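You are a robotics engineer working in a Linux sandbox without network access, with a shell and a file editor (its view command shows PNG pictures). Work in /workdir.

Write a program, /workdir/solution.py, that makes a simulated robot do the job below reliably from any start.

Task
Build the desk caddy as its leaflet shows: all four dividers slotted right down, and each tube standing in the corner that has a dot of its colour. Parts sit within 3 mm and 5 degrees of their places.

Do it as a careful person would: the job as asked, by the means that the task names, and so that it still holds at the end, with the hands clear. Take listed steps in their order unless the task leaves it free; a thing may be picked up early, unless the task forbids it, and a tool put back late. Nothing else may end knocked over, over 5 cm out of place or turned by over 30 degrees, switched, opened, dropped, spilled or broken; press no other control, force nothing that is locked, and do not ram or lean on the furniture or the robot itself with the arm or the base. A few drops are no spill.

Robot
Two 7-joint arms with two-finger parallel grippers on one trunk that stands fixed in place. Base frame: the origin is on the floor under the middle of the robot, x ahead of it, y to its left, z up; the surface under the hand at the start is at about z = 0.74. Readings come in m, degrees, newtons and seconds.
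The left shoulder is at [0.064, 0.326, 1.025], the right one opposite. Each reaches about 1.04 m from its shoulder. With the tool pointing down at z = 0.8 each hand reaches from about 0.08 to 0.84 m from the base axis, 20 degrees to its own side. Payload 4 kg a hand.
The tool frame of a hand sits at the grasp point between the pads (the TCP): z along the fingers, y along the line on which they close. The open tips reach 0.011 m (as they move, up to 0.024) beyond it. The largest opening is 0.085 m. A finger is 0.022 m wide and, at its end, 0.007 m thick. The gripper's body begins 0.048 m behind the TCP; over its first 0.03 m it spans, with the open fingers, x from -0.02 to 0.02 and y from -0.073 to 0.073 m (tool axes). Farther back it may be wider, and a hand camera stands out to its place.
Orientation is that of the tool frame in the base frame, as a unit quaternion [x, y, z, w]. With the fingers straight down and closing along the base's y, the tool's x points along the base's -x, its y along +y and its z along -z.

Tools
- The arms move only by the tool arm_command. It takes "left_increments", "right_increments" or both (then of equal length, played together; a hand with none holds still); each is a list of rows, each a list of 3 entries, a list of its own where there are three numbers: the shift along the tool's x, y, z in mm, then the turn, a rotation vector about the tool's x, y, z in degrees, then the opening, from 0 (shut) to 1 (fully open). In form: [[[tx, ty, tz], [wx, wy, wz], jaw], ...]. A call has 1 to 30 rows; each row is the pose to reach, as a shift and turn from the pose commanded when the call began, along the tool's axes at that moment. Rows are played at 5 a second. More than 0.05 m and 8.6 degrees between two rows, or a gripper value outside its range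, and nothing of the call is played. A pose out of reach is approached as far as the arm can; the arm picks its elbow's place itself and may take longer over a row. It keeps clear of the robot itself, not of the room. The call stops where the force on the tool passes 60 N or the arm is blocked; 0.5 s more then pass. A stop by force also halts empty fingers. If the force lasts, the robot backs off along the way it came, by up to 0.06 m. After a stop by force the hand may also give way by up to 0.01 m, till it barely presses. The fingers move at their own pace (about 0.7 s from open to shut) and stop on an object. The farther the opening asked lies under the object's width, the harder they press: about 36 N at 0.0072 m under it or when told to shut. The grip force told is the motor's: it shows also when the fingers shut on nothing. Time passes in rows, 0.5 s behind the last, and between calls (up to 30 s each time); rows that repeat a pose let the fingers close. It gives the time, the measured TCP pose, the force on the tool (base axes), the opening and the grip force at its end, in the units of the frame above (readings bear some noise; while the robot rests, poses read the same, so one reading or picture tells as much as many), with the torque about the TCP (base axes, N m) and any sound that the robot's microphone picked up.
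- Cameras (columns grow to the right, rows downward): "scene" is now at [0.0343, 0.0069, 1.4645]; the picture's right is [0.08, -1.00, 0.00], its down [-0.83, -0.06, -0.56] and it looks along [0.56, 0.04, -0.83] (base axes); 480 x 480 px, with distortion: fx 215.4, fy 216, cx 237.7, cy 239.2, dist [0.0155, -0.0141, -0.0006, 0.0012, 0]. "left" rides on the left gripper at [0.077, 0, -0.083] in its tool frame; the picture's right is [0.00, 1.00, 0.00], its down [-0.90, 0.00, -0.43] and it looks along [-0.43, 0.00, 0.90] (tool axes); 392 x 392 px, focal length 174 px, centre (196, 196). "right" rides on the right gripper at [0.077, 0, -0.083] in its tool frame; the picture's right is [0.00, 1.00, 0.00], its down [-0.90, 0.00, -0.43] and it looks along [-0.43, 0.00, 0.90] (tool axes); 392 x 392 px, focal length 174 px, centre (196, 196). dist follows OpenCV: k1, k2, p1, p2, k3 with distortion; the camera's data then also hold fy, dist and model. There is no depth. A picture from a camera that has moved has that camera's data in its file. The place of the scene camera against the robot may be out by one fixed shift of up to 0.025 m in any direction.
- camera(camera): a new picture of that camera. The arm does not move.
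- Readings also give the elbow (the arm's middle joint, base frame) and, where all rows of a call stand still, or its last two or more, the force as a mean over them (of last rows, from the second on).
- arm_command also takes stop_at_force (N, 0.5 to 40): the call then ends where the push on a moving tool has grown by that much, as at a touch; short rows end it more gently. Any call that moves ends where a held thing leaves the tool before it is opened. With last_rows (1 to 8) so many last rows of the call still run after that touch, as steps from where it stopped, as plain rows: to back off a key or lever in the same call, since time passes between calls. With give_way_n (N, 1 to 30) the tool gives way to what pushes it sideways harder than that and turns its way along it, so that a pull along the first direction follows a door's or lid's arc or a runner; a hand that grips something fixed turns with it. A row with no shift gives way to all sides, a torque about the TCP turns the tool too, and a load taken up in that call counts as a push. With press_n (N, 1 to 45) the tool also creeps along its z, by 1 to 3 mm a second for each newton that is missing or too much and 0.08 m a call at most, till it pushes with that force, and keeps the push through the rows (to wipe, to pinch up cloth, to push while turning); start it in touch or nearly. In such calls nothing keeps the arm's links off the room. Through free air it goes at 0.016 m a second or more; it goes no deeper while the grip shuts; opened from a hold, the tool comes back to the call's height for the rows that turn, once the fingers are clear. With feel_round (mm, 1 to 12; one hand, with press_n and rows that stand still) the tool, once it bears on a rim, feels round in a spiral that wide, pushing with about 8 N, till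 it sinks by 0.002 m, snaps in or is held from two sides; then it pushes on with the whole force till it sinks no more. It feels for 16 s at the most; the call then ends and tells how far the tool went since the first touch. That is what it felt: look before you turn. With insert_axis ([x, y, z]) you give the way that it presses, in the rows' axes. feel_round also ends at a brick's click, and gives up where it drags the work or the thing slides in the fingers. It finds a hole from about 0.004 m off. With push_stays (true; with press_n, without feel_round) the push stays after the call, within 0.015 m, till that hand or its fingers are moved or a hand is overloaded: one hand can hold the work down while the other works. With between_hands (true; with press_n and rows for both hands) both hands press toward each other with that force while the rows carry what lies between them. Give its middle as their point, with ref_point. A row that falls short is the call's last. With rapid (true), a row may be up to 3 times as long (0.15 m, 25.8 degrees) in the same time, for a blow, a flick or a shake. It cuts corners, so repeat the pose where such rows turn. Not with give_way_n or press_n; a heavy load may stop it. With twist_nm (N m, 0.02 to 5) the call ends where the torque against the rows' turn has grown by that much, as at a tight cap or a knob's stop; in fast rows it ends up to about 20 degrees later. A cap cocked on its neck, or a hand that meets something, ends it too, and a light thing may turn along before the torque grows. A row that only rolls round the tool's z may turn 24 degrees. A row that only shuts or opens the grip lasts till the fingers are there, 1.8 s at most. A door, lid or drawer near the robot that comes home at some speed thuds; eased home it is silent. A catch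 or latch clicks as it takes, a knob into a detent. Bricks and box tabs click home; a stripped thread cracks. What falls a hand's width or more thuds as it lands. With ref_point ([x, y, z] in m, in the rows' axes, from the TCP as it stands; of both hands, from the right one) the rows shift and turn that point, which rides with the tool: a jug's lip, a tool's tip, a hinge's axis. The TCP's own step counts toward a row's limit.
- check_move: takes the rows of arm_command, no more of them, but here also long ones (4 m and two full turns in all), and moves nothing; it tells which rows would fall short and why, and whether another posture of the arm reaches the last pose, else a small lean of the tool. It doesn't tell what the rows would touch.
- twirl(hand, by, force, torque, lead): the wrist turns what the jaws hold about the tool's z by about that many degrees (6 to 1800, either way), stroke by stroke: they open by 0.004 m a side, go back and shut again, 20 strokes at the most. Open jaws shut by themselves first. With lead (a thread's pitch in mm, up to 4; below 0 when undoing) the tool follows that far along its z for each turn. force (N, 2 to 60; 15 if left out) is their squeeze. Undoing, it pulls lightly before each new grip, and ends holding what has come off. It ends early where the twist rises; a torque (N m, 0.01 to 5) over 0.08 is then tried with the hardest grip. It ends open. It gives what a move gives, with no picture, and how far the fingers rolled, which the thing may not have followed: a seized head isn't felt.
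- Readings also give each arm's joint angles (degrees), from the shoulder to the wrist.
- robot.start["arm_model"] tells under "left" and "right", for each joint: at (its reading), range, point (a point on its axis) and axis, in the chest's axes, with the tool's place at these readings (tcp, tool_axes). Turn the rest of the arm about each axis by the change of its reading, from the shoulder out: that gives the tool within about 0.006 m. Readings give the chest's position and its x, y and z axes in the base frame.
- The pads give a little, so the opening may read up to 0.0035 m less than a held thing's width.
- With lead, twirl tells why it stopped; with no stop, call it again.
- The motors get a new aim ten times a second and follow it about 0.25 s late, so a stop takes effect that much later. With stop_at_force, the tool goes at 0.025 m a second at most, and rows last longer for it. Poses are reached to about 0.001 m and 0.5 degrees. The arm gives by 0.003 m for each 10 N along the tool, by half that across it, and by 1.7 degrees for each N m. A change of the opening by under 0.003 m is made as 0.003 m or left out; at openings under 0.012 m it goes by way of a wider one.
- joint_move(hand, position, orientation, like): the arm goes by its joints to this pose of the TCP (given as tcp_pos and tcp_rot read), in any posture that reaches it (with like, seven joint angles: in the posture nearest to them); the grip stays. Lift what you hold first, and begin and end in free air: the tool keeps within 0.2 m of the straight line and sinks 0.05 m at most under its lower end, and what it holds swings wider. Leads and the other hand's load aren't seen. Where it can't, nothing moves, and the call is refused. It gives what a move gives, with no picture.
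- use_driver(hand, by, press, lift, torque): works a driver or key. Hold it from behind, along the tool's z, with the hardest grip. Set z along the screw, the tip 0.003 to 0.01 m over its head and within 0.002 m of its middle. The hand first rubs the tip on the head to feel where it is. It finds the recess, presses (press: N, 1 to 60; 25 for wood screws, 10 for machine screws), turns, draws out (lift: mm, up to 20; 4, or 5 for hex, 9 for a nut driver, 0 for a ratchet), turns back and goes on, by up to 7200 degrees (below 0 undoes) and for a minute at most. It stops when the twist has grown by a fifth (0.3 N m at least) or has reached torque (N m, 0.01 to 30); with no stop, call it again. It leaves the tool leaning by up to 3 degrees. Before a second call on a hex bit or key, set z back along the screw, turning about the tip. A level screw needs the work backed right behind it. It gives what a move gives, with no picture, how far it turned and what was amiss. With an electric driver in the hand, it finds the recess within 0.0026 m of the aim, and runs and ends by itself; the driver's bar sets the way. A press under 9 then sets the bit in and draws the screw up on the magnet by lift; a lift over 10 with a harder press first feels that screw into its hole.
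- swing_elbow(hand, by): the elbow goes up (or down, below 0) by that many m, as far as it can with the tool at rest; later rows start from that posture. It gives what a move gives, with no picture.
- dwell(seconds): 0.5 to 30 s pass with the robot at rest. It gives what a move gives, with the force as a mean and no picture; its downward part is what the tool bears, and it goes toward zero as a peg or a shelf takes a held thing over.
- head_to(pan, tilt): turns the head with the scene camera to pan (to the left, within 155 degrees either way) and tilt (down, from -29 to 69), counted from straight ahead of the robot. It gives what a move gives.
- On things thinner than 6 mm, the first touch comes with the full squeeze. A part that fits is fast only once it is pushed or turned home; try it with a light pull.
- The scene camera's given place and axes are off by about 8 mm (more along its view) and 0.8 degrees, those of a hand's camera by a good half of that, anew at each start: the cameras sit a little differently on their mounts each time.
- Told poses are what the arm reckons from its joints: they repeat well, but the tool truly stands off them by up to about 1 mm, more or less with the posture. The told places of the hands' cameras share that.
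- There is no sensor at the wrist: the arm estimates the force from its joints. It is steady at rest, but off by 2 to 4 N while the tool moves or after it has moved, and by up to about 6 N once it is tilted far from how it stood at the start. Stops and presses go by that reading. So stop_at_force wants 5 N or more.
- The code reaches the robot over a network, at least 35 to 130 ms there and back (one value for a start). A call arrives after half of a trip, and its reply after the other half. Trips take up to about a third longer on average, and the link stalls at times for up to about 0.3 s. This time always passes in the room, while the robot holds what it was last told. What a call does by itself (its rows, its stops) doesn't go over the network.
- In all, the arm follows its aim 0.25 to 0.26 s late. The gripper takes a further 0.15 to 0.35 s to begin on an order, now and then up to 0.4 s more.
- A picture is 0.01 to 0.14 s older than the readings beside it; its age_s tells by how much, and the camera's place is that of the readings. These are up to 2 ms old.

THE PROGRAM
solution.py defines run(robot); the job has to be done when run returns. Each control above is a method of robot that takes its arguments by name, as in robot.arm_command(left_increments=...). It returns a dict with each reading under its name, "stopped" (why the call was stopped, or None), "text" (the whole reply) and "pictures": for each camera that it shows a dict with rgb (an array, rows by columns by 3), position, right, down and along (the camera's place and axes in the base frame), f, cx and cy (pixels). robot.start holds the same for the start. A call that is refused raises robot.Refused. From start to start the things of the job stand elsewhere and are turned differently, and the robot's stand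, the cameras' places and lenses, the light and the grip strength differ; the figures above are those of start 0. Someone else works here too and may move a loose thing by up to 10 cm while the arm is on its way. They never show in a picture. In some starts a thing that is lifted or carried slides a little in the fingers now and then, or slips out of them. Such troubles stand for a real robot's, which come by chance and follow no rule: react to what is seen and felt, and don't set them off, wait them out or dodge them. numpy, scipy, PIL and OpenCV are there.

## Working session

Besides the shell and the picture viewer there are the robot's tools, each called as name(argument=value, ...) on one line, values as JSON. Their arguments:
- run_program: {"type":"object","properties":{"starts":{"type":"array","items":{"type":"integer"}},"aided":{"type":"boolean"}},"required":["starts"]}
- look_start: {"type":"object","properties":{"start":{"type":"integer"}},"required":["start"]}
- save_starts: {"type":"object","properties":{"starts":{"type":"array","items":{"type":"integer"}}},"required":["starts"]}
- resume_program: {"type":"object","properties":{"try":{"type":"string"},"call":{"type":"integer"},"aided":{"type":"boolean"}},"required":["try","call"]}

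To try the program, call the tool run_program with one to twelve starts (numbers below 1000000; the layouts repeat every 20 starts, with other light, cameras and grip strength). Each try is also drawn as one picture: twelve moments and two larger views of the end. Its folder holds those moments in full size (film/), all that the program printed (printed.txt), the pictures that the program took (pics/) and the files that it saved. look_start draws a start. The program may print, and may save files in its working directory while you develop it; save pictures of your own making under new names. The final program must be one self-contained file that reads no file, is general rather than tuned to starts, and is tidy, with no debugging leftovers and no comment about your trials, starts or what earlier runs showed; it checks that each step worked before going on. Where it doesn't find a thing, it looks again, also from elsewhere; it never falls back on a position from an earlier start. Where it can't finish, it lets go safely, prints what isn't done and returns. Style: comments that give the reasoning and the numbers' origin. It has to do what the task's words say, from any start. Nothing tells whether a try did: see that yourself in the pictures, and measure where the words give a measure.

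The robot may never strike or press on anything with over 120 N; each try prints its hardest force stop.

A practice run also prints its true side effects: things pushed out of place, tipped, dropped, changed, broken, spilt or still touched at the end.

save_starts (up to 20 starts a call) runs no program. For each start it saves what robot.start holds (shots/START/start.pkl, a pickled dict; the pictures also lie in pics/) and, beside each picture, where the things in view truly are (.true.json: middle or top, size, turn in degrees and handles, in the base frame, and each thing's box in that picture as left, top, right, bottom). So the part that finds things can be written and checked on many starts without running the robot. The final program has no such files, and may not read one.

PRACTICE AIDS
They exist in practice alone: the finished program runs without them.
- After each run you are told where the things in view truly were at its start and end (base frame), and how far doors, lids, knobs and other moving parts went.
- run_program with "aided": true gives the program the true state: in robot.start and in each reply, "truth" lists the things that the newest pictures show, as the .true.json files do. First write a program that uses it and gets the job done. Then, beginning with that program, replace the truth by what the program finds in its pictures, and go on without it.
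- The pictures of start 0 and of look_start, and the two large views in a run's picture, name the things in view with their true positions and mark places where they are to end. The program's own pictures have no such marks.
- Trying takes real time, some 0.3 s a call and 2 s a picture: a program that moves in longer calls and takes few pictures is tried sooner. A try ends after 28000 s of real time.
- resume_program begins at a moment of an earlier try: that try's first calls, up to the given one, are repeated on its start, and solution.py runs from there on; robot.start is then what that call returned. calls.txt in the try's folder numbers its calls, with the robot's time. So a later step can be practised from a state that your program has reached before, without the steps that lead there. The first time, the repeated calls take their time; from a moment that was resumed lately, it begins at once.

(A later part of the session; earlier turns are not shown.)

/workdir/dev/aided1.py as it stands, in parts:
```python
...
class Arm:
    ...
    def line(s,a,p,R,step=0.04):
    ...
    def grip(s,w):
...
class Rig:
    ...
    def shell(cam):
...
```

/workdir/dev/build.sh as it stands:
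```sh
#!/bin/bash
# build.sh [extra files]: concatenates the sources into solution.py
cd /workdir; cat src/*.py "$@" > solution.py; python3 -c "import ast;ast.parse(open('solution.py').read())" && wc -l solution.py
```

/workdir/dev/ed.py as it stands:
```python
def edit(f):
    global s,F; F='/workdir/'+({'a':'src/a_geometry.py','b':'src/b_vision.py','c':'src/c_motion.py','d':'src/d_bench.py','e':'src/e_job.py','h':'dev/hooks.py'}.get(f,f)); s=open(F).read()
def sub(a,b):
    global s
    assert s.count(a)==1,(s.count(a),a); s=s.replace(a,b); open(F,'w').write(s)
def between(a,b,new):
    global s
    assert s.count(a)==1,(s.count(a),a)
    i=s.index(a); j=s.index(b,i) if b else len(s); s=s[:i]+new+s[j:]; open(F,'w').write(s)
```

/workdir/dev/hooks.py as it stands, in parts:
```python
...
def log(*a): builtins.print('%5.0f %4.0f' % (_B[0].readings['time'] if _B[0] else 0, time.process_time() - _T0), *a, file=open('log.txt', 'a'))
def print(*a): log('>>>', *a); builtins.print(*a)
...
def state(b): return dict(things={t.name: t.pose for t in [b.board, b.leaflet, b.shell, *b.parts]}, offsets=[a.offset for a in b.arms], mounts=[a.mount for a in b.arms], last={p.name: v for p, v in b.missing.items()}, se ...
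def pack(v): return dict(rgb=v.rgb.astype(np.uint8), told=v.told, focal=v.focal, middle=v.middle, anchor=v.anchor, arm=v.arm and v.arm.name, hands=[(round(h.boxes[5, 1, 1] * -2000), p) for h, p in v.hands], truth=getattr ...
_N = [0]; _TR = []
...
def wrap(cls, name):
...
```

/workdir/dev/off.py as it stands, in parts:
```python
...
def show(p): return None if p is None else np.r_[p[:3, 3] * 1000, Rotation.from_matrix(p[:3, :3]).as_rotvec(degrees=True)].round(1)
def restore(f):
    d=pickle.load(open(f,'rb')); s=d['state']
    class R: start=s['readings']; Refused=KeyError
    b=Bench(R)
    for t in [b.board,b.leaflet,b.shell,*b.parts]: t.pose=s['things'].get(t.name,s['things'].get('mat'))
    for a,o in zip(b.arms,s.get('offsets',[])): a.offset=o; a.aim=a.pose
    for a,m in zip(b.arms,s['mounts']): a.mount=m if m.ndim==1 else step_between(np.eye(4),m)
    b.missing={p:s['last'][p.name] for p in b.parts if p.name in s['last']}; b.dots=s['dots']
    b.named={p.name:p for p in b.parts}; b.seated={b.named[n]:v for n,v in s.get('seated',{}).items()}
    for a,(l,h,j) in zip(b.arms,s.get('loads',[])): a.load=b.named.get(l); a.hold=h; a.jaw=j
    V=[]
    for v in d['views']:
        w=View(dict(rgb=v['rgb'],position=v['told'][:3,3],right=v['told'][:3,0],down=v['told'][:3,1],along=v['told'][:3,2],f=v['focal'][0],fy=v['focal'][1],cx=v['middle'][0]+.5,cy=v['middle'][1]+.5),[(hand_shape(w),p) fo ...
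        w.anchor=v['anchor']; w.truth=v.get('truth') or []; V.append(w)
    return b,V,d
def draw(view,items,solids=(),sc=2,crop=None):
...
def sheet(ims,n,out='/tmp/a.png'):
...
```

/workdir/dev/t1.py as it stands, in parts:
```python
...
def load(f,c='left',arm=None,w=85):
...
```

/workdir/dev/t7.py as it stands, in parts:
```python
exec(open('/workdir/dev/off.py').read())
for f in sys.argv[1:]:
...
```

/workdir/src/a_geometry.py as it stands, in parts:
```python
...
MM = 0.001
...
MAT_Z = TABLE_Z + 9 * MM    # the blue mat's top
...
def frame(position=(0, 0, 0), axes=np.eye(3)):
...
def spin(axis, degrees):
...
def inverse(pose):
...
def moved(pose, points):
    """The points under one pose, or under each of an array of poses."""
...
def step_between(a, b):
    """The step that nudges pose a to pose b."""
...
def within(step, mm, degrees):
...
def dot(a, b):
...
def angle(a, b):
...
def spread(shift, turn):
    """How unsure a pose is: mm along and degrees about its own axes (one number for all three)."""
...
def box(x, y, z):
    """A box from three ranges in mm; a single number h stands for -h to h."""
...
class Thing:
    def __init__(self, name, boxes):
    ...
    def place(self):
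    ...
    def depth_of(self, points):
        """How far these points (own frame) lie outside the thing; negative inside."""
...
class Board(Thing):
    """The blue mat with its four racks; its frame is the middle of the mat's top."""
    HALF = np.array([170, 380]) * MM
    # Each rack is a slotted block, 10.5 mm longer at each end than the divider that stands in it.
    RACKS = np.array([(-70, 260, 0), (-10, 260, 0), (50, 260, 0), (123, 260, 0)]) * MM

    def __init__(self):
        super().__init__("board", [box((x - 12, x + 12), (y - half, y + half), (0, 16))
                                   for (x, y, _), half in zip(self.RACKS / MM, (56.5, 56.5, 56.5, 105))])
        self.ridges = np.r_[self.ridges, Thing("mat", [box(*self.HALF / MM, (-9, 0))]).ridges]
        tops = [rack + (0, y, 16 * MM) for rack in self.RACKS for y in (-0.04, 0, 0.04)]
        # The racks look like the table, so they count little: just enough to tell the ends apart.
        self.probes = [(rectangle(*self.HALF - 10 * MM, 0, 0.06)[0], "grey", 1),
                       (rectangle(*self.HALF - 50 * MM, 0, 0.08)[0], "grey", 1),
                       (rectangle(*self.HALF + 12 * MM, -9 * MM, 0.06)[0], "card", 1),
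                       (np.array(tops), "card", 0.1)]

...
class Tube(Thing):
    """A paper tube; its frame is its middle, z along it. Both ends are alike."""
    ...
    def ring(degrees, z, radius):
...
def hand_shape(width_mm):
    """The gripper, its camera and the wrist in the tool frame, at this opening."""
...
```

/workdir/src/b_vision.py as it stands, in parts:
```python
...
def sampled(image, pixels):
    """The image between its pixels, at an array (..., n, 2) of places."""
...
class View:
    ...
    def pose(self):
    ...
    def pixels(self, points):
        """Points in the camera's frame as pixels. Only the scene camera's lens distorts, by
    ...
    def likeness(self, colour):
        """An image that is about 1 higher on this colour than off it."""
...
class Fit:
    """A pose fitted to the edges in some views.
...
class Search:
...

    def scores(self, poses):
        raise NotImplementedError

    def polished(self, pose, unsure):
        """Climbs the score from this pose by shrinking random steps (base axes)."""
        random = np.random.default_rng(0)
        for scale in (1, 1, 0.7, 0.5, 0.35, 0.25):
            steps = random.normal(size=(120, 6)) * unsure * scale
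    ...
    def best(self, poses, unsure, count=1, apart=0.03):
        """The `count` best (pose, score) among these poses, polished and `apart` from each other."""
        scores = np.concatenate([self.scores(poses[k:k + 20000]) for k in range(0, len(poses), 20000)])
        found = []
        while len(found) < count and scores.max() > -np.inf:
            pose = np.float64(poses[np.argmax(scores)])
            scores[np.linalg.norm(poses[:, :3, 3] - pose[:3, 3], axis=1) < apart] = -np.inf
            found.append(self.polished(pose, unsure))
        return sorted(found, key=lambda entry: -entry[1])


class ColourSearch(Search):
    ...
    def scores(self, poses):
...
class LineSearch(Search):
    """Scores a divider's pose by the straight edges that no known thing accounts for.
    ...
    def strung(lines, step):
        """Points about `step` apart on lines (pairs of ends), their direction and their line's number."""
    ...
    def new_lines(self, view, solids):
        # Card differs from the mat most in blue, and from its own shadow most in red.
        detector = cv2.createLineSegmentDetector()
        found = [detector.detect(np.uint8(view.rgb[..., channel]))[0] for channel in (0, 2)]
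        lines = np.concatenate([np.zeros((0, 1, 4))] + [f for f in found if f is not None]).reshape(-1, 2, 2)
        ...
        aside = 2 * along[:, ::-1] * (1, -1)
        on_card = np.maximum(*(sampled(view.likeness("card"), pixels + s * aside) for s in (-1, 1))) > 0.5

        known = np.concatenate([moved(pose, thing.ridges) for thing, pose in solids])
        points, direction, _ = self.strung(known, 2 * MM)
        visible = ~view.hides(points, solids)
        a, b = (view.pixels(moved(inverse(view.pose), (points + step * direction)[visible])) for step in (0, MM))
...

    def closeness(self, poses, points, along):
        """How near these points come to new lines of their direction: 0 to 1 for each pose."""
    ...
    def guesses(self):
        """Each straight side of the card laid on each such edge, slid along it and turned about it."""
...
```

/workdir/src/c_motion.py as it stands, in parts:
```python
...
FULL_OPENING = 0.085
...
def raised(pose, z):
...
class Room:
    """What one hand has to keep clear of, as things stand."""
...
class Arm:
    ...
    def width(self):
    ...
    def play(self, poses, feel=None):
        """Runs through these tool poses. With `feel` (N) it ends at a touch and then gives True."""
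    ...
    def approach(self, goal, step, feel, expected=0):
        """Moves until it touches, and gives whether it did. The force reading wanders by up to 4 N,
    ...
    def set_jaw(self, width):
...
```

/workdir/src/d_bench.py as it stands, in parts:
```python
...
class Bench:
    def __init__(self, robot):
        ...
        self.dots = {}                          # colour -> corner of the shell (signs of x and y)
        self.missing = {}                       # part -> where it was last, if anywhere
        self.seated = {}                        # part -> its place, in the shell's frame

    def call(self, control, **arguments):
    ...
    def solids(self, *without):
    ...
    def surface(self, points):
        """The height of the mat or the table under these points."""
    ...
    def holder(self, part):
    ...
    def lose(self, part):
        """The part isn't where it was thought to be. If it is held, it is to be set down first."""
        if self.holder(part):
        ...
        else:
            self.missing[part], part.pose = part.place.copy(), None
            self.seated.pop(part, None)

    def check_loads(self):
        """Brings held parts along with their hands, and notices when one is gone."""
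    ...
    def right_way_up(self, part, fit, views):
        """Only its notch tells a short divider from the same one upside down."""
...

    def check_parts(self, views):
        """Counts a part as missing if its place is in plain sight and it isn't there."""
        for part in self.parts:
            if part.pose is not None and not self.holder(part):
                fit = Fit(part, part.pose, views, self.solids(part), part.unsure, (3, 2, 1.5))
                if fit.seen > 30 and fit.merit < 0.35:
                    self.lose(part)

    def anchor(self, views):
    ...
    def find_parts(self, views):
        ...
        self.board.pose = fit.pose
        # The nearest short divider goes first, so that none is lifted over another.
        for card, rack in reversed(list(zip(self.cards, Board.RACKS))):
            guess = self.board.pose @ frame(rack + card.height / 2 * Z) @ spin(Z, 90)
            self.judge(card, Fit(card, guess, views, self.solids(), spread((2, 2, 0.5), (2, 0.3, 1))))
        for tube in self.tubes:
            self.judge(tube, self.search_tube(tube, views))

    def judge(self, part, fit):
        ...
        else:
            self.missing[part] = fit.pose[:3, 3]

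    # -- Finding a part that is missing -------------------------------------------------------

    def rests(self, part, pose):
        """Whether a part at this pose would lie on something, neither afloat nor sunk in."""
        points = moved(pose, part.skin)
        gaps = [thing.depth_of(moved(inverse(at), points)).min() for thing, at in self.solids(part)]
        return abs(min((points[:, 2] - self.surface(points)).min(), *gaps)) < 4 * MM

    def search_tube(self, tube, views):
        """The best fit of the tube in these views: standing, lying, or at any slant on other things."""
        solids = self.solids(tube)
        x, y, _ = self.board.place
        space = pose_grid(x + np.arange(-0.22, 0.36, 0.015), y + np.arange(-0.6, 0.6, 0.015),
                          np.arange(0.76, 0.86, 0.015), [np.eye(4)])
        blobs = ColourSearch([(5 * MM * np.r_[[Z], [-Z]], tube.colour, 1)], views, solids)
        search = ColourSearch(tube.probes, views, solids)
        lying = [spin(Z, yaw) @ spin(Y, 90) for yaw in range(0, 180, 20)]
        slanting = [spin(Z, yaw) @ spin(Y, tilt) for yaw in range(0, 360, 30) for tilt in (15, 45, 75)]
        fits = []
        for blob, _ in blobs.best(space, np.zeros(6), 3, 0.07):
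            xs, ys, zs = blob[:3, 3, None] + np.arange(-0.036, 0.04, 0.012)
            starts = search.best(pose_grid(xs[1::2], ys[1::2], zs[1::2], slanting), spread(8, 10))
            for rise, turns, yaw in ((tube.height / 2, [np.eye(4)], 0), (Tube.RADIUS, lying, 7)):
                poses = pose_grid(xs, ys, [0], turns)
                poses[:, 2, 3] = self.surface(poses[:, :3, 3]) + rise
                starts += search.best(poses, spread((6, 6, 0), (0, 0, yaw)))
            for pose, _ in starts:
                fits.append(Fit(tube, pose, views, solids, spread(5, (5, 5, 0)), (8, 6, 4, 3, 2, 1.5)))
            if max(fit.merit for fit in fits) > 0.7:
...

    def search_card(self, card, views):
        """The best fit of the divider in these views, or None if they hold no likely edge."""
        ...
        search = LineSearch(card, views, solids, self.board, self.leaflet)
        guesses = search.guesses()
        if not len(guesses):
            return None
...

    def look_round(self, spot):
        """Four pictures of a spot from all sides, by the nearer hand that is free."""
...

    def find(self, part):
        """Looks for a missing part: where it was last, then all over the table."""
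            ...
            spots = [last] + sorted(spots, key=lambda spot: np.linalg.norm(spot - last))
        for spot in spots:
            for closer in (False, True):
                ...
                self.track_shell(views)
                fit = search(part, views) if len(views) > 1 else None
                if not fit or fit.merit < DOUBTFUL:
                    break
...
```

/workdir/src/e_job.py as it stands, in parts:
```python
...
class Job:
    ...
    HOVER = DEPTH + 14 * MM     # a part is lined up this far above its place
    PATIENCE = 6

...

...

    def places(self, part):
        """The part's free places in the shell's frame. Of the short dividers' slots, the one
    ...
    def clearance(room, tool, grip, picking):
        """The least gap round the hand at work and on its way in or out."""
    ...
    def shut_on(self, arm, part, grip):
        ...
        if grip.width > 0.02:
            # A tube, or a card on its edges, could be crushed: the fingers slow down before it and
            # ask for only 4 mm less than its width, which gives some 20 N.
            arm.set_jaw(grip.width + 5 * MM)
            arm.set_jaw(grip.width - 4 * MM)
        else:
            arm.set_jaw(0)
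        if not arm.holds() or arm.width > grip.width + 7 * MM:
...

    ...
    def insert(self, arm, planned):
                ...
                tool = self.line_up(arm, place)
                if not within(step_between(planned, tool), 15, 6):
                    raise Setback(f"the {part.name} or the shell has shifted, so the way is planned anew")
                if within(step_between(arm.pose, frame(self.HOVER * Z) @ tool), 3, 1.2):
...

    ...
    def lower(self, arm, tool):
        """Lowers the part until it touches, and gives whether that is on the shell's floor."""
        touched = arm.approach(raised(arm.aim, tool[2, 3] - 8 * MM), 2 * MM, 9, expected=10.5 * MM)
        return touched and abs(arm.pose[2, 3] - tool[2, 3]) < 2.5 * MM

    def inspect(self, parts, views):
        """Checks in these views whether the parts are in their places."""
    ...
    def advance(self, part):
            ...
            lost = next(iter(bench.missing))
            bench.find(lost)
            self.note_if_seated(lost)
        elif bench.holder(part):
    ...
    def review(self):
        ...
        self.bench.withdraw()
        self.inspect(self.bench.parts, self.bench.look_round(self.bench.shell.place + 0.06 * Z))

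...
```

```bash
cd /workdir && cat > /tmp/e1.py <<'EOF'
exec(open('/workdir/dev/ed.py').read())
edit('h'); sub("h.boxes[5, 1, 1]", "h.boxes[6, 1, 1]")
edit('e')
sub('''            # A tube, or a card on its edges, could be crushed: the fingers slow down before it and
            # ask for only 4 mm less than its width, which gives some 20 N.
            arm.set_jaw(grip.width + 5 * MM)
            arm.set_jaw(grip.width - 4 * MM)
''','''            # A tube, or a card on its edges, could be crushed: the fingers slow down before it and
            # ask for only a little less than its width. The tube's wall gives, so it needs a
            # millimetre more for the same 15 to 20 N.
            arm.set_jaw(grip.width + 5 * MM)
            arm.set_jaw(grip.width - (4 if grip.pinch else 5) * MM)
''')
between('''        touched = arm.approach(raised(arm.aim, tool[2, 3] - 8 * MM)''','''    def inspect''','''        arm.approach(raised(arm.aim, tool[2, 3] - 6 * MM), 2 * MM, 7, expected=8.5 * MM)
        return arm.pose[2, 3] - tool[2, 3] < 2.5 * MM

''')
sub('''                if not within(step_between(planned, tool), 15, 6):
                    raise''','''                cramped = self.clearance(Room(arm, other_at=[]), tool, arm.grip, False) < 0
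                if cramped or not within(step_between(planned, tool), 15, 6):
                    raise''')
sub('''        self.inspect(self.bench.parts, self.bench.look_round(self.bench.shell.place + 0.06 * Z))''',
    '''        self.inspect(self.bench.in_the_open(), self.bench.look_round(self.bench.shell.place + 0.06 * Z))''')
sub('''            bench.find(lost)
''','''            bench.find(lost, [bench.shell.pose @ place for place in self.places(lost)])
''')
edit('d')
sub('''# part -> where it was last, if anywhere''','''# part -> its last pose, if it had any''')
sub('''            self.missing[part], part.pose = part.place.copy(), None''','''            self.missing[part], part.pose = part.pose, None''')
sub('''    def check_parts(self, views):
        """Counts a part as missing if its place is in plain sight and it isn't there."""
        for part in self.parts:
            if part.pose is not None and not self.holder(part):
                fit = Fit(part, part.pose, views, self.solids(part), part.unsure, (3, 2, 1.5))
                if fit.seen > 30 and fit.merit < 0.35:
                    self.lose(part)
''','''    def in_the_open(self):
        """The parts that can be checked by sight. Once the long divider is right down it covers the
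        short ones, and vouches for them too: it rides in their notches."""
        parts = self.parts[3:] if self.cards[3] in self.seated else self.parts
        return [part for part in parts if part.pose is not None and not self.holder(part)]

    def check_parts(self, views):
        """Counts a part as missing if its place is in plain sight and it isn't there."""
        for part in self.in_the_open():
            fit = Fit(part, part.pose, views, self.solids(part), part.unsure, (3, 2, 1.5))
            if fit.seen > 30 and fit.merit < 0.35:
                self.lose(part)
''')
sub('''            self.missing[part] = fit.pose[:3, 3]
''','''            self.missing[part] = fit.pose
''')
between('''    def find(self, part):''','''        for spot in spots:''','''    def find(self, part, likely):
        """Looks for a missing part: where it was last, then all over the table. Its last pose and
        the `likely` ones are tried before any search."""
        search = self.search_card if part in self.cards else self.search_tube
        spots = [self.board.place + (x, y, 0.02) for x in (-0.08, 0.14) for y in (-0.42, -0.21, 0, 0.21, 0.42)]
        if self.missing[part] is not None:
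            likely = [self.missing[part], *likely]
            last = raised(likely[0], MAT_Z + 0.02)[:3, 3]
            spots = [last] + sorted(spots, key=lambda spot: np.linalg.norm(spot - last))
''')
EOF
python3 /tmp/e1.py; grep -n "search " runs/018_start5/log.txt runs/015_start7/log.txt runs/016_start7/log.txt | cut -c1-220 | grep divider; ls runs/*/d*_search.pkl | wc -l
```

```text
runs/018_start5/log.txt:124:  735   39     search d45 short divider 3 4 ('m 0.74 n 212', array([587.5, 307.4, 788.2, 126.2, 126.1,  -7.2]), 'err [ 81.5 166.4  15.2] rel [ 82.2 167.   15.2] yaw 179.0 tilt 0 (fit 90.0 175.
runs/018_start5/log.txt:125:  761   41     search d46 short divider 3 4 ('m 0.87 n 132', array([380. , 355.2, 752.2,  27.5,  27.7,  86.8]), 'err [-126.   214.2  -20.8] rel [-125.3  214.8  -20.8] yaw 179.0 tilt 0 (fit 90.
runs/018_start5/log.txt:130:  792   46     search d49 short divider 3 4 ('m 0.48 n 288', array([ 475.9,  534.3,  761.3, -112.7,  117.7,  -35.1]), 'err [-30.1 393.3 -11.7] rel [-29.4 393.9 -11.7] yaw 179.0 tilt 0 (fit -94
runs/018_start5/log.txt:133:  821   48     search d50 short divider 3 4 ('m 0.56 n 279', array([331.8, 626.3, 758.3, -40.9,  30. , -85.4]), 'err [-174.2  485.3  -14.7] yaw 179.0 tilt 0 (fit -88.0 45.8)')
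runs/018_start5/log.txt:139:  865   53     search d54 short divider 3 4 ('m 0.49 n 348', array([ 350.5,  670.4,  779.4, -109.4,  -31.8,  106.6]), 'err [-155.5  529.4    6.4] yaw 179.0 tilt 0 (fit 87.2 91.2)')
runs/018_start5/log.txt:140:  880   55     search d55 short divider 3 4 ('m 0.62 n 296', array([ 533. ,  533.4,  755.5, -102.4,   98.3,  -44.3]), 'err [ 27.  392.4 -17.5] yaw 179.0 tilt 0 (fit -88.5 133.6)')
runs/018_start5/log.txt:146:  927   59     search d59 short divider 3 4 ('m 0.52 n 253', array([331.2, 569. , 756.7, -36.5,  40.3, -87.2]), 'err [-174.8  428.   -16.3] rel [-174.1  428.6  -16.3] yaw 179.0 tilt 0 (fit -93
runs/018_start5/log.txt:148:  947   62     search d60 short divider 3 4 ('m 0.63 n 317', array([ 498.2,  362.5,  784.3, -107.1,  107.3,  -34.7]), 'err [ -7.8 221.5  11.3] rel [ -7.1 222.1  11.3] yaw 179.0 tilt 0 (fit -90
runs/018_start5/log.txt:155:  989   66     search d63 short divider 3 4 ('m 0.70 n 223', array([ 655.8,  486.5,  772.9, -116.8,  -18.6,   58.7]), 'err [149.8 345.5  -0.1] rel [150.5 346.1  -0.1] yaw 179.0 tilt 0 (fit 40.
runs/018_start5/log.txt:156: 1015   68     search d64 short divider 3 4 ('m 0.64 n 261', array([443.6, 680. , 752.2,   1. , 160. ,  81.6]), 'err [-62.4 539.  -20.8] rel [-61.7 539.6 -20.8] yaw 179.0 tilt 0 (fit 179.2 126
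runs/015_start7/log.txt:20:  156   15     search d04 short divider 1 4 ('m 0.93 n 242', array([392.2, 204. , 768.5,  -0. ,  -0.1,  90.1]), 'err [ 0.2 -0.  -0.5] rel [-0.1  0.3 -0.5] yaw -90.0 tilt 0 (fit 90.1 0.1)')
runs/015_start7/log.txt:36:  278   21     search d12 short divider 2 4 ('m 0.97 n 386', array([489.1, 100.2, 751.9,  45.9,  99.3,  96.7]), 'err [0.1 0.2 0.9] rel [-0.3  1.4  0.9] yaw -50.0 tilt 90 (fit 130.4 91.5)')
runs/015_start7/log.txt:41:  329   26     search d16 short divider 2 4 ('m 0.97 n 399', array([489.3,  99.9, 752.2, -83.6,  38.7, -38.5]), 'err [ 0.3 -0.1  1.2] rel [-0.   1.1  1.2] yaw -50.0 tilt 90 (fit -49.5 89.8)')
27
```

```bash
cd /workdir && cat > dev/t8.py <<'EOF'
exec(open('/workdir/dev/off.py').read())
files=sys.argv[1:] or sorted(glob.glob('runs/*/d*_search.pkl'))
for f in files:
    try: b,V,d=restore(f)
    except Exception as e: print(f,'unreadable',repr(e)); continue
    p=b.named[d['part']]
    if p not in b.cards: continue
    t=time.time(); fit=b.search_card(p,V); 
    key='long' if p.long else 'short'
    T=[t for v in V for t in v.truth if t['name'].startswith(key)]
    if fit is None: print(f,None); continue
    e=min([np.linalg.norm(np.array(t['centre'])-fit.pose[:3,3]) for t in T],default=9)
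    faces=[angle(v.pose[:3,3]-fit.pose[:3,3],fit.pose[:3,1]) for v in V]
    print(f[5:],'m %.2f n %d err %.0f'%(fit.merit,fit.seen,e*1000),show(fit.pose)[:3],'slope %.0f'%(90-abs(90-angle(fit.pose[:3,1],Z))),np.round(90-np.abs(90-np.array(faces))),'%.1fs'%(time.time()-t))
EOF
python3 dev/t8.py 2>&1 | cut -c1-160
```

```text
<string>:359: RuntimeWarning: invalid value encountered in sqrt
015_start5/d02_search.pkl m 0.47 n 839 err 684 [ 503.6 -324.5  788.3] slope 48 [85. 90. 58. 59.] 1.2s
015_start5/d03_search.pkl m 0.40 n 832 err 687 [ 497.8 -327.1  791.4] slope 48 [85. 90. 57. 58.] 1.2s
015_start5/d04_search.pkl m 0.23 n 454 err 780 [ 416.3 -406.1  848.1] slope 38 [35. 62. 89. 89.] 1.2s
015_start7/d04_search.pkl m 0.93 n 242 err 1 [392.2 204.  768.5] slope 90 [61. 82. 57. 81.] 1.1s
015_start7/d12_search.pkl m 0.97 n 386 err 1 [489.1 100.2 751.9] slope 2 [39. 41. 28. 22.] 1.0s
015_start7/d16_search.pkl m 0.97 n 399 err 1 [489.3  99.9 752.2] slope 0 [32. 32. 32. 32.] 1.0s
018_start5/d45_search.pkl m 0.63 n 260 err 226 [409.8 345.4 786.3] slope 50 [70. 88. 87. 72.] 1.0s
018_start5/d46_search.pkl m 0.71 n 159 err 244 [386.4 353.3 755.4] slope 57 [84. 74. 71. 85.] 1.2s
018_start5/d49_search.pkl m 0.48 n 288 err 395 [475.9 534.3 761.3] slope 63 [89. 75. 67. 89.] 1.1s
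018_start5/d50_search.pkl m 0.57 n 271 err 461 [301.7 554.1 757.3] slope 54 [90. 76. 81. 77.] 1.6s
018_start5/d54_search.pkl m 0.49 n 348 err 552 [350.5 670.4 779.4] slope 57 [89. 88. 65. 66.] 1.3s
018_start5/d55_search.pkl m 0.62 n 296 err 394 [533.  533.4 755.5] slope 44 [84. 68. 77. 88.] 1.8s
018_start5/d59_search.pkl m 0.54 n 253 err 461 [330.4 567.  756.3] slope 42 [84. 86. 90. 66.] 1.6s
018_start5/d60_search.pkl m 0.63 n 330 err 223 [498.2 364.  784.1] slope 55 [86. 79. 89. 74.] 1.3s
018_start5/d63_search.pkl m 0.70 n 223 err 377 [655.8 486.5 772.9] slope 40 [90. 89. 57. 73.] 1.1s
018_start5/d64_search.pkl m 0.89 n 156 err 195 [584.7 318.7 761.7] slope 60 [63. 89. 89. 65.] 1.4s
```

```bash
cd /workdir && cat > /tmp/e2.py <<'EOF'
exec(open('/workdir/dev/ed.py').read())
edit('a')
sub('''    # Each rack is a slotted block, 10.5 mm longer at each end than the divider that stands in it.
''','''    # Each rack is a block with a slot, in which its divider has half a millimetre of play.
''')
between('''        super().__init__("board", [box((x - 12''','''        self.ridges = np.r_''','''        boxes = []
        for (x, y, _), half in zip(self.RACKS / MM, (46.5, 46.5, 46.5, 95)):
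            for s in (-1, 1):
                boxes += [box((x + s * 2.2, x + s * 12), (y - half - 10, y + half + 10), (0, 16)),
                          box((x - 2.2, x + 2.2), (y + s * half, y + s * (half + 10)), (0, 16))]
        super().__init__("board", boxes)
''')
edit('b')
sub('''        scores = np.concatenate([self.scores(poses[k:k + 20000]) for k in range(0, len(poses), 20000)])
        found = []
        while len(found) < count and scores.max() > -np.inf:''','''        scores = np.concatenate([[]] + [self.scores(poses[k:k + 20000]) for k in range(0, len(poses), 20000)])
        found = []
        while len(found) < count and np.isfinite(scores).any():''')
edit('d')
between('''    def rests(self, part, pose):''','''    def search_tube''','''    def rests(self, part, pose):
        """Whether a part could stay at this pose: not sunk in, and with its middle over what it touches."""
        points = moved(pose, part.skin)
        gaps = np.min([thing.depth_of(moved(inverse(at), points)) for thing, at in self.solids(part)]
                      + [points[:, 2] - self.surface(points)], axis=0)
        sideways = (points - pose[:3, 3])[gaps < 4 * MM] @ Tube.ring(np.arange(0, 360, 10), 0, 1).T
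        return gaps.min() > -4 * MM and sideways.max(0, initial=-1).min() > -6 * MM

    def recognise(self, part, poses, views):
        """The part's fit at one of these poses if it is plainly there, else None."""
        for pose in poses:
            fit = self.right_way_up(part, Fit(part, pose, views, self.solids(part), part.unsure), views)
            if fit.merit > 0.65 and self.rests(part, fit.pose):
                return fit
        return None

''')
between('''        guesses = search.guesses()
''','''    def look_round''','''        fits = []
        for pose, _ in search.best(search.guesses(), spread(3, 3 if card.long else 5), 8, 8 * MM):
            fit = self.right_way_up(card, Fit(card, pose, views, solids, spread(3, 4)), views)
            # Known edges bear out a wrong pose too, and so does any line in a view that has it edge on.
            fit.support = (fit.support + fit.worst) / 2 * min(1, search.scores(fit.pose[None])[0] / 0.35)
            fit.support *= 1 if self.rests(card, fit.pose) else 0.5
            fits.append(fit)
        return max(fits, key=lambda fit: fit.merit, default=None)

''')
sub('''                fit = search(part, views) if len(views) > 1 else None
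''','''                fit = len(views) > 1 and (self.recognise(part, likely, views) or search(part, views))
''')
EOF
python3 /tmp/e2.py; python3 dev/t8.py 2>&1 | cut -c1-160
```

```text
<string>:363: RuntimeWarning: invalid value encountered in sqrt
015_start5/d02_search.pkl m 0.23 n 839 err 684 [ 503.6 -324.5  788.3] slope 48 [85. 90. 58. 59.] 1.2s
015_start5/d03_search.pkl m 0.23 n 834 err 681 [ 517.8 -323.8  787.7] slope 48 [85. 90. 58. 60.] 1.2s
015_start5/d04_search.pkl m 0.23 n 454 err 780 [ 416.3 -406.1  848.1] slope 38 [35. 62. 89. 89.] 1.2s
015_start7/d04_search.pkl m 0.39 n 251 err 224 [384.2 427.5 759.4] slope 68 [89. 69. 45. 75.] 1.2s
015_start7/d12_search.pkl m 0.97 n 386 err 1 [489.1 100.2 751.9] slope 2 [39. 41. 28. 22.] 1.1s
015_start7/d16_search.pkl m 0.97 n 399 err 1 [489.3  99.9 752.2] slope 0 [32. 32. 32. 32.] 1.2s
018_start5/d45_search.pkl m 0.32 n 218 err 240 [661.1 322.3 751.9] slope 43 [90. 82. 66. 86.] 1.0s
018_start5/d46_search.pkl m 0.29 n 367 err 263 [638.2 368.8 766.7] slope 81 [54. 87. 90. 49.] 1.2s
018_start5/d49_search.pkl m 0.33 n 144 err 242 [571.4 365.3 835.2] slope 36 [89. 79. 76. 90.] 1.2s
018_start5/d50_search.pkl m 0.39 n 144 err 543 [707.9 645.3 773.8] slope 39 [90. 78. 82. 84.] 1.5s
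018_start5/d54_search.pkl m 0.36 n 340 err 449 [357.1 563.9 758. ] slope 82 [83. 60. 90. 88.] 1.4s
018_start5/d55_search.pkl m 0.33 n 357 err 461 [344.1 573.  762.2] slope 82 [78. 79. 87. 63.] 1.8s
018_start5/d59_search.pkl m 0.30 n 283 err 515 [348.4 630.7 748.8] slope 45 [84. 85. 89. 65.] 1.6s
018_start5/d60_search.pkl m 0.36 n 368 err 438 [339.2 546.  758.9] slope 89 [88. 62. 86. 62.] 1.5s
018_start5/d63_search.pkl m 0.33 n 248 err 361 [621.7 483.2 786. ] slope 39 [89. 90. 52. 70.] 1.2s
018_start5/d64_search.pkl m 0.47 n 353 err 460 [572.9 596.5 764.5] slope 76 [75. 50. 45. 81.] 1.5s
```

```bash
cd /workdir && cat > /tmp/t.py <<'EOF'
exec(open('/workdir/dev/off.py').read())
b,V,d=restore('runs/015_start7/d04_search.pkl'); card=b.named[d['part']]
solids=b.solids(card); s=LineSearch(card,V,solids,b.board,b.leaflet)
true=frame((.3922,.204,.7695))@spin(Z,90)
print('true', s.scores(true[None]), b.rests(card,true), Fit(card,true,V,solids,spread(3,4)).merit, show(b.board.pose), moved(inverse(b.board.pose),true[None,:3,3])*1000)
for pose,sc in s.best(s.guesses(), spread(3,5), 8, 8*MM):
    f=Fit(card,pose,V,solids,spread(3,4)); g=b.right_way_up(card,f,V)
    print(show(pose),'%.2f'%sc,show(g.pose),'%.2f %.2f %.2f'%(f.merit,g.merit,g.worst),s.scores(g.pose[None]),b.rests(card,g.pose))
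ims=[]
for v,L in zip(V,s.lines):
    im=np.ascontiguousarray(draw(v,[],sc=2))
    for a,c in L: cv2.line(im,tuple(int(x) for x in (a+.5)*2),tuple(int(x) for x in (c+.5)*2),(0,0,255),1)
    p=v.pixels(moved(inverse(v.pose),true[None,:3,3]))[0]*2
    ims.append(cv2.getRectSubPix(im,(400,400),(float(round(p[0])),float(round(p[1])))))
sheet(ims,2)
EOF
python3 /tmp/t.py 2>&1 | grep -v Warn
```

```text
true [0.36] True 0.923214424227775 [463.1 -57.8 749.    0.    0.   -0. ] [[-71.06 261.7   20.5 ]]
[481.7 376.6 757.   51.2 -26.2 -23. ] 0.51 [480.1 376.  763.6  55.  -27.9 -22.6] 0.67 0.67 0.26 [0.36] False
[ 369.4  396.6  759.8  114.  -119.6  -19.1] 0.49 [ 366.6  396.5  758.3  114.8 -117.8  -20.6] 0.42 0.42 0.36 [0.43] True
[ 368.7  388.2  760.1  114.4 -119.9  -20. ] 0.49 [ 366.4  389.4  758.6  115.1 -117.9  -20.6] 0.42 0.42 0.36 [0.42] True
[325.  370.6 772.9 -38.7  34.4 -86.9] 0.48 [326.3 370.5 776.6 -38.5  35.6 -86.7] 0.41 0.41 0.31 [0.43] False
[386.  426.8 761.4 -16.8 -17.6  83.3] 0.47 [384.2 427.5 759.4 -16.5 -17.8  83.8] 0.44 0.44 0.35 [0.4] True
[388.2 395.7 766.7 117.1 109.7  23.4] 0.46 [388.3 392.4 773.  116.1 108.1  23.1] 0.36 0.36 0.28 [0.38] False
[ 386.8  384.1  768.  -110.1  118.3  -27.3] 0.45 [ 387.4  382.6  773.6 -109.8  117.5  -27.5] 0.36 0.36 0.25 [0.37] False
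[384.7 406.2 759.3 -16.9 -16.8  83.8] 0.45 [382.4 408.3 758.4 -15.8 -18.   83.5] 0.40 0.40 0.30 [0.38] True
```

View /tmp/a.png

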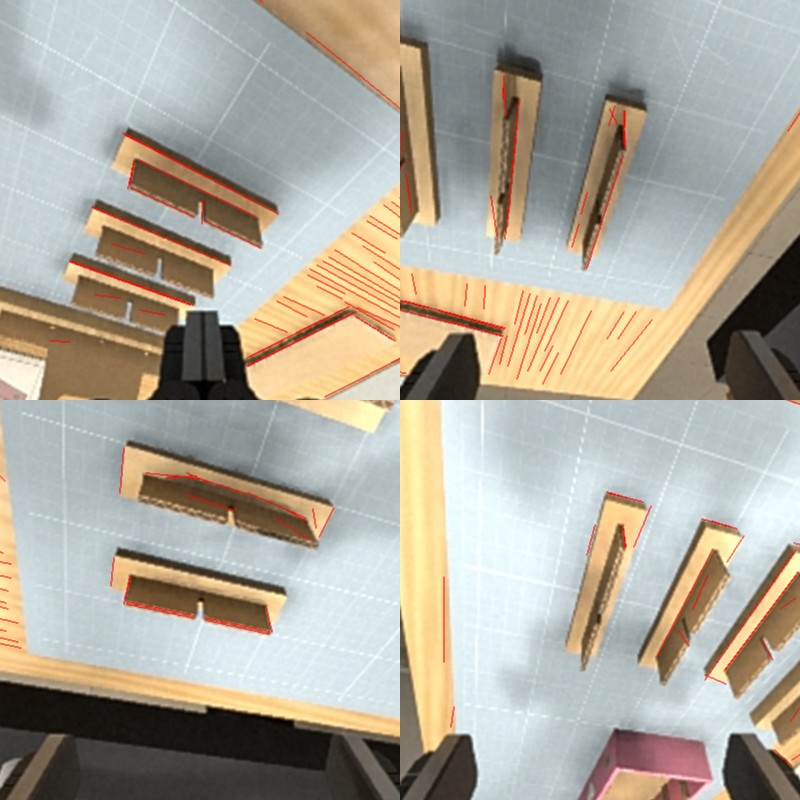

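```bash
cd /workdir && cat > /tmp/t.py <<'EOF'
exec(open('/workdir/dev/off.py').read())
ims=[]
for f,vs in (('runs/015_start7/d04_search.pkl',(0,1)),('runs/018_start5/d55_search.pkl',(0,2)),('runs/015_start7/d12_search.pkl',(0,2))):
  b,V,d=restore(f); card=b.named[d['part']]
  solids=b.solids(card); s=LineSearch(card,V,solids,b.board,b.leaflet)
  for k in vs:
    v,L=V[k],s.lines[k]
    im=np.ascontiguousarray(draw(v,[],sc=1))
    px,al,ow=s.strung(L,3); asd=al[:,::-1]*(1,-1)
    prof=np.array([sampled(v.rgb,px+t*asd) for t in (-2,-1,0,1,2)]).sum(-1)
    c=np.bincount(ow,np.log(prof.max(0)/prof.min(0)))/np.bincount(ow)
    for (a,e),cc in zip(L,c): cv2.line(im,tuple(int(x) for x in a+.5),tuple(int(x) for x in e+.5),(255,0,0) if cc<.1 else (0,200,0) if cc<.18 else (0,0,255),1)
    ims.append(im)
sheet(ims,3)
EOF
python3 /tmp/t.py 2>&1 | grep -v Warn
```

```text
(no output)
```

View /tmp/a.png

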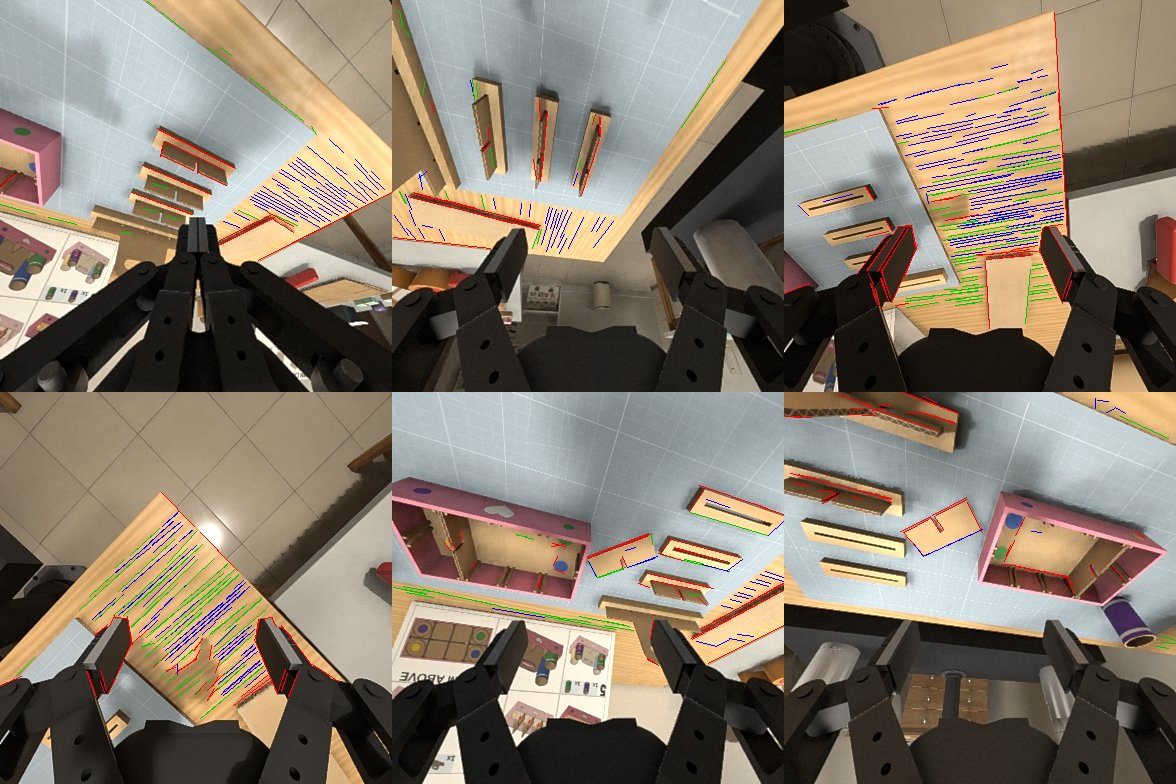

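```bash
cd /workdir && cat > /tmp/e3.py <<'EOF'
exec(open('/workdir/dev/ed.py').read())
edit('b')
sub('''        on_card = np.maximum(*(sampled(view.likeness("card"), pixels + s * aside) for s in (-1, 1))) > 0.5
''','''        on_card = np.maximum(*(sampled(view.likeness("card"), pixels + s * aside) for s in (-1, 1))) > 0.5
        # The table's grain makes lines too, but changes no colour by more than a sixth.
        across = np.array([sampled(view.rgb, pixels + s * aside) for s in (-1, -0.5, 0, 0.5, 1)])
        on_card &= np.ptp(across, axis=0).max(1) > across.max((0, 2)) / 6
''')
edit('d')
sub('''        for card, rack in reversed(list(zip(self.cards, Board.RACKS))):
            guess = self.board.pose @ frame(rack + card.height / 2 * Z) @ spin(Z, 90)
            self.judge(card, Fit(card, guess, views, self.solids(), spread((2, 2, 0.5), (2, 0.3, 1))))
        for tube in self.tubes:
            self.judge(tube, self.search_tube(tube, views))
''','''        for card in reversed(self.cards):
            self.judge(card, Fit(card, self.racked(card), views, self.solids(), spread((2, 2, 0.5), (2, 0.3, 1))))
        for tube in self.tubes:
            self.judge(tube, self.search_tube(tube, views))

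    def racked(self, card):
        """The divider's pose in its rack. The short one nearest to the robot goes in first."""
        return self.board.pose @ frame(Board.RACKS[self.cards.index(card)] + card.height / 2 * Z) @ spin(Z, 90)
''')
sub('''        # The nearest short divider goes first, so that none is lifted over another.
''','')
sub('''        search = self.search_card if part in self.cards else self.search_tube
''','''        search = self.search_tube
        if part in self.cards:
            search, likely = self.search_card, [*likely, self.racked(part)]
''')
edit('dev/off.py')
sub("[(hand_shape(w),p) for w,p in v['hands']]","[(hand_shape(w if 0<=w<=85 else 85),p) for w,p in v['hands']]")
EOF
python3 /tmp/e3.py; python3 dev/t8.py 2>&1 | cut -c1-160
```

```text
015_start5/d02_search.pkl m 0.23 n 839 err 684 [ 503.6 -324.5  788.3] slope 48 [85. 90. 58. 59.] 1.3s
015_start5/d03_search.pkl m 0.23 n 834 err 681 [ 517.8 -323.8  787.7] slope 48 [85. 90. 58. 60.] 1.1s
015_start5/d04_search.pkl m 0.24 n 456 err 780 [ 416.4 -406.2  848. ] slope 38 [35. 62. 89. 89.] 1.8s
015_start7/d04_search.pkl m 0.39 n 175 err 161 [529.  364.5 763.9] slope 33 [88. 90. 66. 62.] 1.2s
015_start7/d12_search.pkl m 0.97 n 386 err 1 [489.1 100.2 751.9] slope 2 [39. 41. 28. 22.] 1.3s
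015_start7/d16_search.pkl m 0.97 n 399 err 1 [489.3  99.9 752.2] slope 0 [32. 32. 32. 32.] 1.2s
018_start5/d45_search.pkl m 0.71 n 148 err 427 [744.2 494.8 747.3] slope 23 [86. 89. 80. 78.] 1.1s
018_start5/d46_search.pkl m 0.31 n 236 err 406 [698.1 498.7 756.8] slope 38 [87. 87. 65. 74.] 1.1s
018_start5/d49_search.pkl m 0.40 n 149 err 550 [397.1 679.9 749.1] slope 31 [88. 85. 80. 80.] 1.2s
018_start5/d50_search.pkl m 0.49 n 369 err 411 [622.5 534.5 762.1] slope 75 [53. 60. 90. 80.] 1.3s
018_start5/d54_search.pkl m 0.41 n 104 err 461 [556.2 599.2 770.1] slope 41 [84. 72. 87. 88.] 1.1s
018_start5/d55_search.pkl m 0.36 n 112 err 413 [666.2 521.5 768.7] slope 88 [90. 78. 81. 88.] 1.1s
018_start5/d59_search.pkl m 0.70 n 129 err 613 [775.9 691.6 759. ] slope 65 [67. 74. 86. 90.] 1.1s
018_start5/d60_search.pkl m 0.42 n 150 err 446 [545.2 585.4 764.1] slope 33 [77. 61. 75. 90.] 1.1s
018_start5/d63_search.pkl m 0.43 n 260 err 413 [661.7 522.9 745.4] slope 51 [80. 78. 73. 83.] 1.1s
018_start5/d64_search.pkl m 0.41 n 374 err 440 [748.1 508.7 762.8] slope 76 [46. 54. 90. 81.] 1.1s
```

```bash
cd /workdir && cat > /tmp/e4.py <<'EOF'
exec(open('/workdir/dev/ed.py').read())
edit('b')
sub('''    def scores(self, poses):
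        return self.closeness(poses, self.points, self.along)
''','''    def scores(self, poses):
        # Seen edge on or from afar, a card is just a line, and any line will do for it. So its face
        # has to look at least as large as it would from 0.3 m and 70 degrees off square.
        eyes = np.array([view.pose[:3, 3] for view in self.views])[:, None] - poses[:, :3, 3]
        size = np.abs(dot(eyes, poses[:, :3, 1])) / np.linalg.norm(eyes, axis=2) ** 3
        return self.closeness(poses, self.points, self.along) * np.minimum(1, size.mean(0) / 3.8)
''')
EOF
python3 /tmp/e4.py; python3 dev/t8.py 2>&1 | cut -c1-160
```

```text
015_start5/d02_search.pkl m 0.23 n 839 err 684 [ 503.6 -324.5  788.3] slope 48 [85. 90. 58. 59.] 1.5s
015_start5/d03_search.pkl m 0.23 n 834 err 681 [ 517.8 -323.8  787.7] slope 48 [85. 90. 58. 60.] 1.2s
015_start5/d04_search.pkl m 0.24 n 456 err 780 [ 416.4 -406.2  848. ] slope 38 [35. 62. 89. 89.] 1.8s
015_start7/d04_search.pkl m 0.37 n 196 err 161 [519.3 364.6 765.3] slope 33 [88. 90. 66. 60.] 1.3s
015_start7/d12_search.pkl m 0.97 n 386 err 1 [489.1 100.2 751.9] slope 2 [39. 41. 28. 22.] 1.4s
015_start7/d16_search.pkl m 0.97 n 399 err 1 [489.3  99.9 752.2] slope 0 [32. 32. 32. 32.] 1.3s
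018_start5/d45_search.pkl m 0.31 n 77 err 228 [719.8 -30.8 755.2] slope 20 [63. 50. 63. 77.] 1.1s
018_start5/d46_search.pkl m 0.31 n 230 err 395 [684.2 493.3 763.8] slope 31 [86. 80. 56. 67.] 1.1s
018_start5/d49_search.pkl m 0.20 n 40 err 323 [577.  451.9 823.2] slope 44 [89. 80. 63. 78.] 1.1s
018_start5/d50_search.pkl m 0.49 n 369 err 411 [622.5 534.5 762.1] slope 75 [53. 60. 90. 80.] 1.2s
018_start5/d54_search.pkl m 0.32 n 142 err 449 [560.2 586.9 760.7] slope 32 [74. 62. 78. 78.] 1.1s
018_start5/d55_search.pkl m 0.37 n 293 err 449 [598.8 579.7 746.9] slope 12 [36. 25. 31. 43.] 1.1s
018_start5/d59_search.pkl m 0.52 n 370 err 418 [669.9 525.3 762.8] slope 73 [46. 61. 90. 83.] 1.2s
018_start5/d60_search.pkl m 0.38 n 149 err 450 [546.3 589.3 760.7] slope 33 [77. 61. 74. 89.] 1.1s
018_start5/d63_search.pkl m 0.32 n 252 err 392 [623.3 514.8 760.4] slope 38 [88. 89. 57. 71.] 1.1s
018_start5/d64_search.pkl m 0.45 n 394 err 411 [623.6 534.2 762. ] slope 76 [38. 58. 90. 77.] 1.3s
```

```bash
cd /workdir && cat > dev/x_drop.py <<'EOF'

# ---- development only: let parts fall on purpose to exercise the recovery
_RND = [None]; _DROPPED = set(); P_DROP = 0.22
@wrap(Arm, 'play')
def _(old, a, poses, feel=None):
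    if _RND[0] is None: _RND[0] = np.random.default_rng(int(a.bench.robot.start['pictures']['scene']['rgb'].astype(np.int64).sum()))
    r = _RND[0]
    if a.load and a.load not in _DROPPED and not feel and len(poses) > 1 and r.random() < P_DROP * min(1.5, len(poses) / 6):
        k = r.integers(1, len(poses) + 1); _DROPPED.add(a.load)
        old(a, poses[:k])
        log('DROP', a.load.name, show(a.load.pose))
        for w in (min(0.085, a.width + 0.012), a.jaw):
            a.bench.call('arm_command', **{a.name + '_increments': [[[0, 0, 0], [0, 0, 0], w / FULL_OPENING]]})
        a.bench.check_loads()
        poses = poses[k:]
        if not len(poses): return False
    return old(a, poses, feel)
EOF
sed -i 's/    PATIENCE = 6/    PATIENCE = 10/' src/e_job.py; dev/build.sh dev/hooks.py dev/x_drop.py
```

```text
2165 solution.py
```

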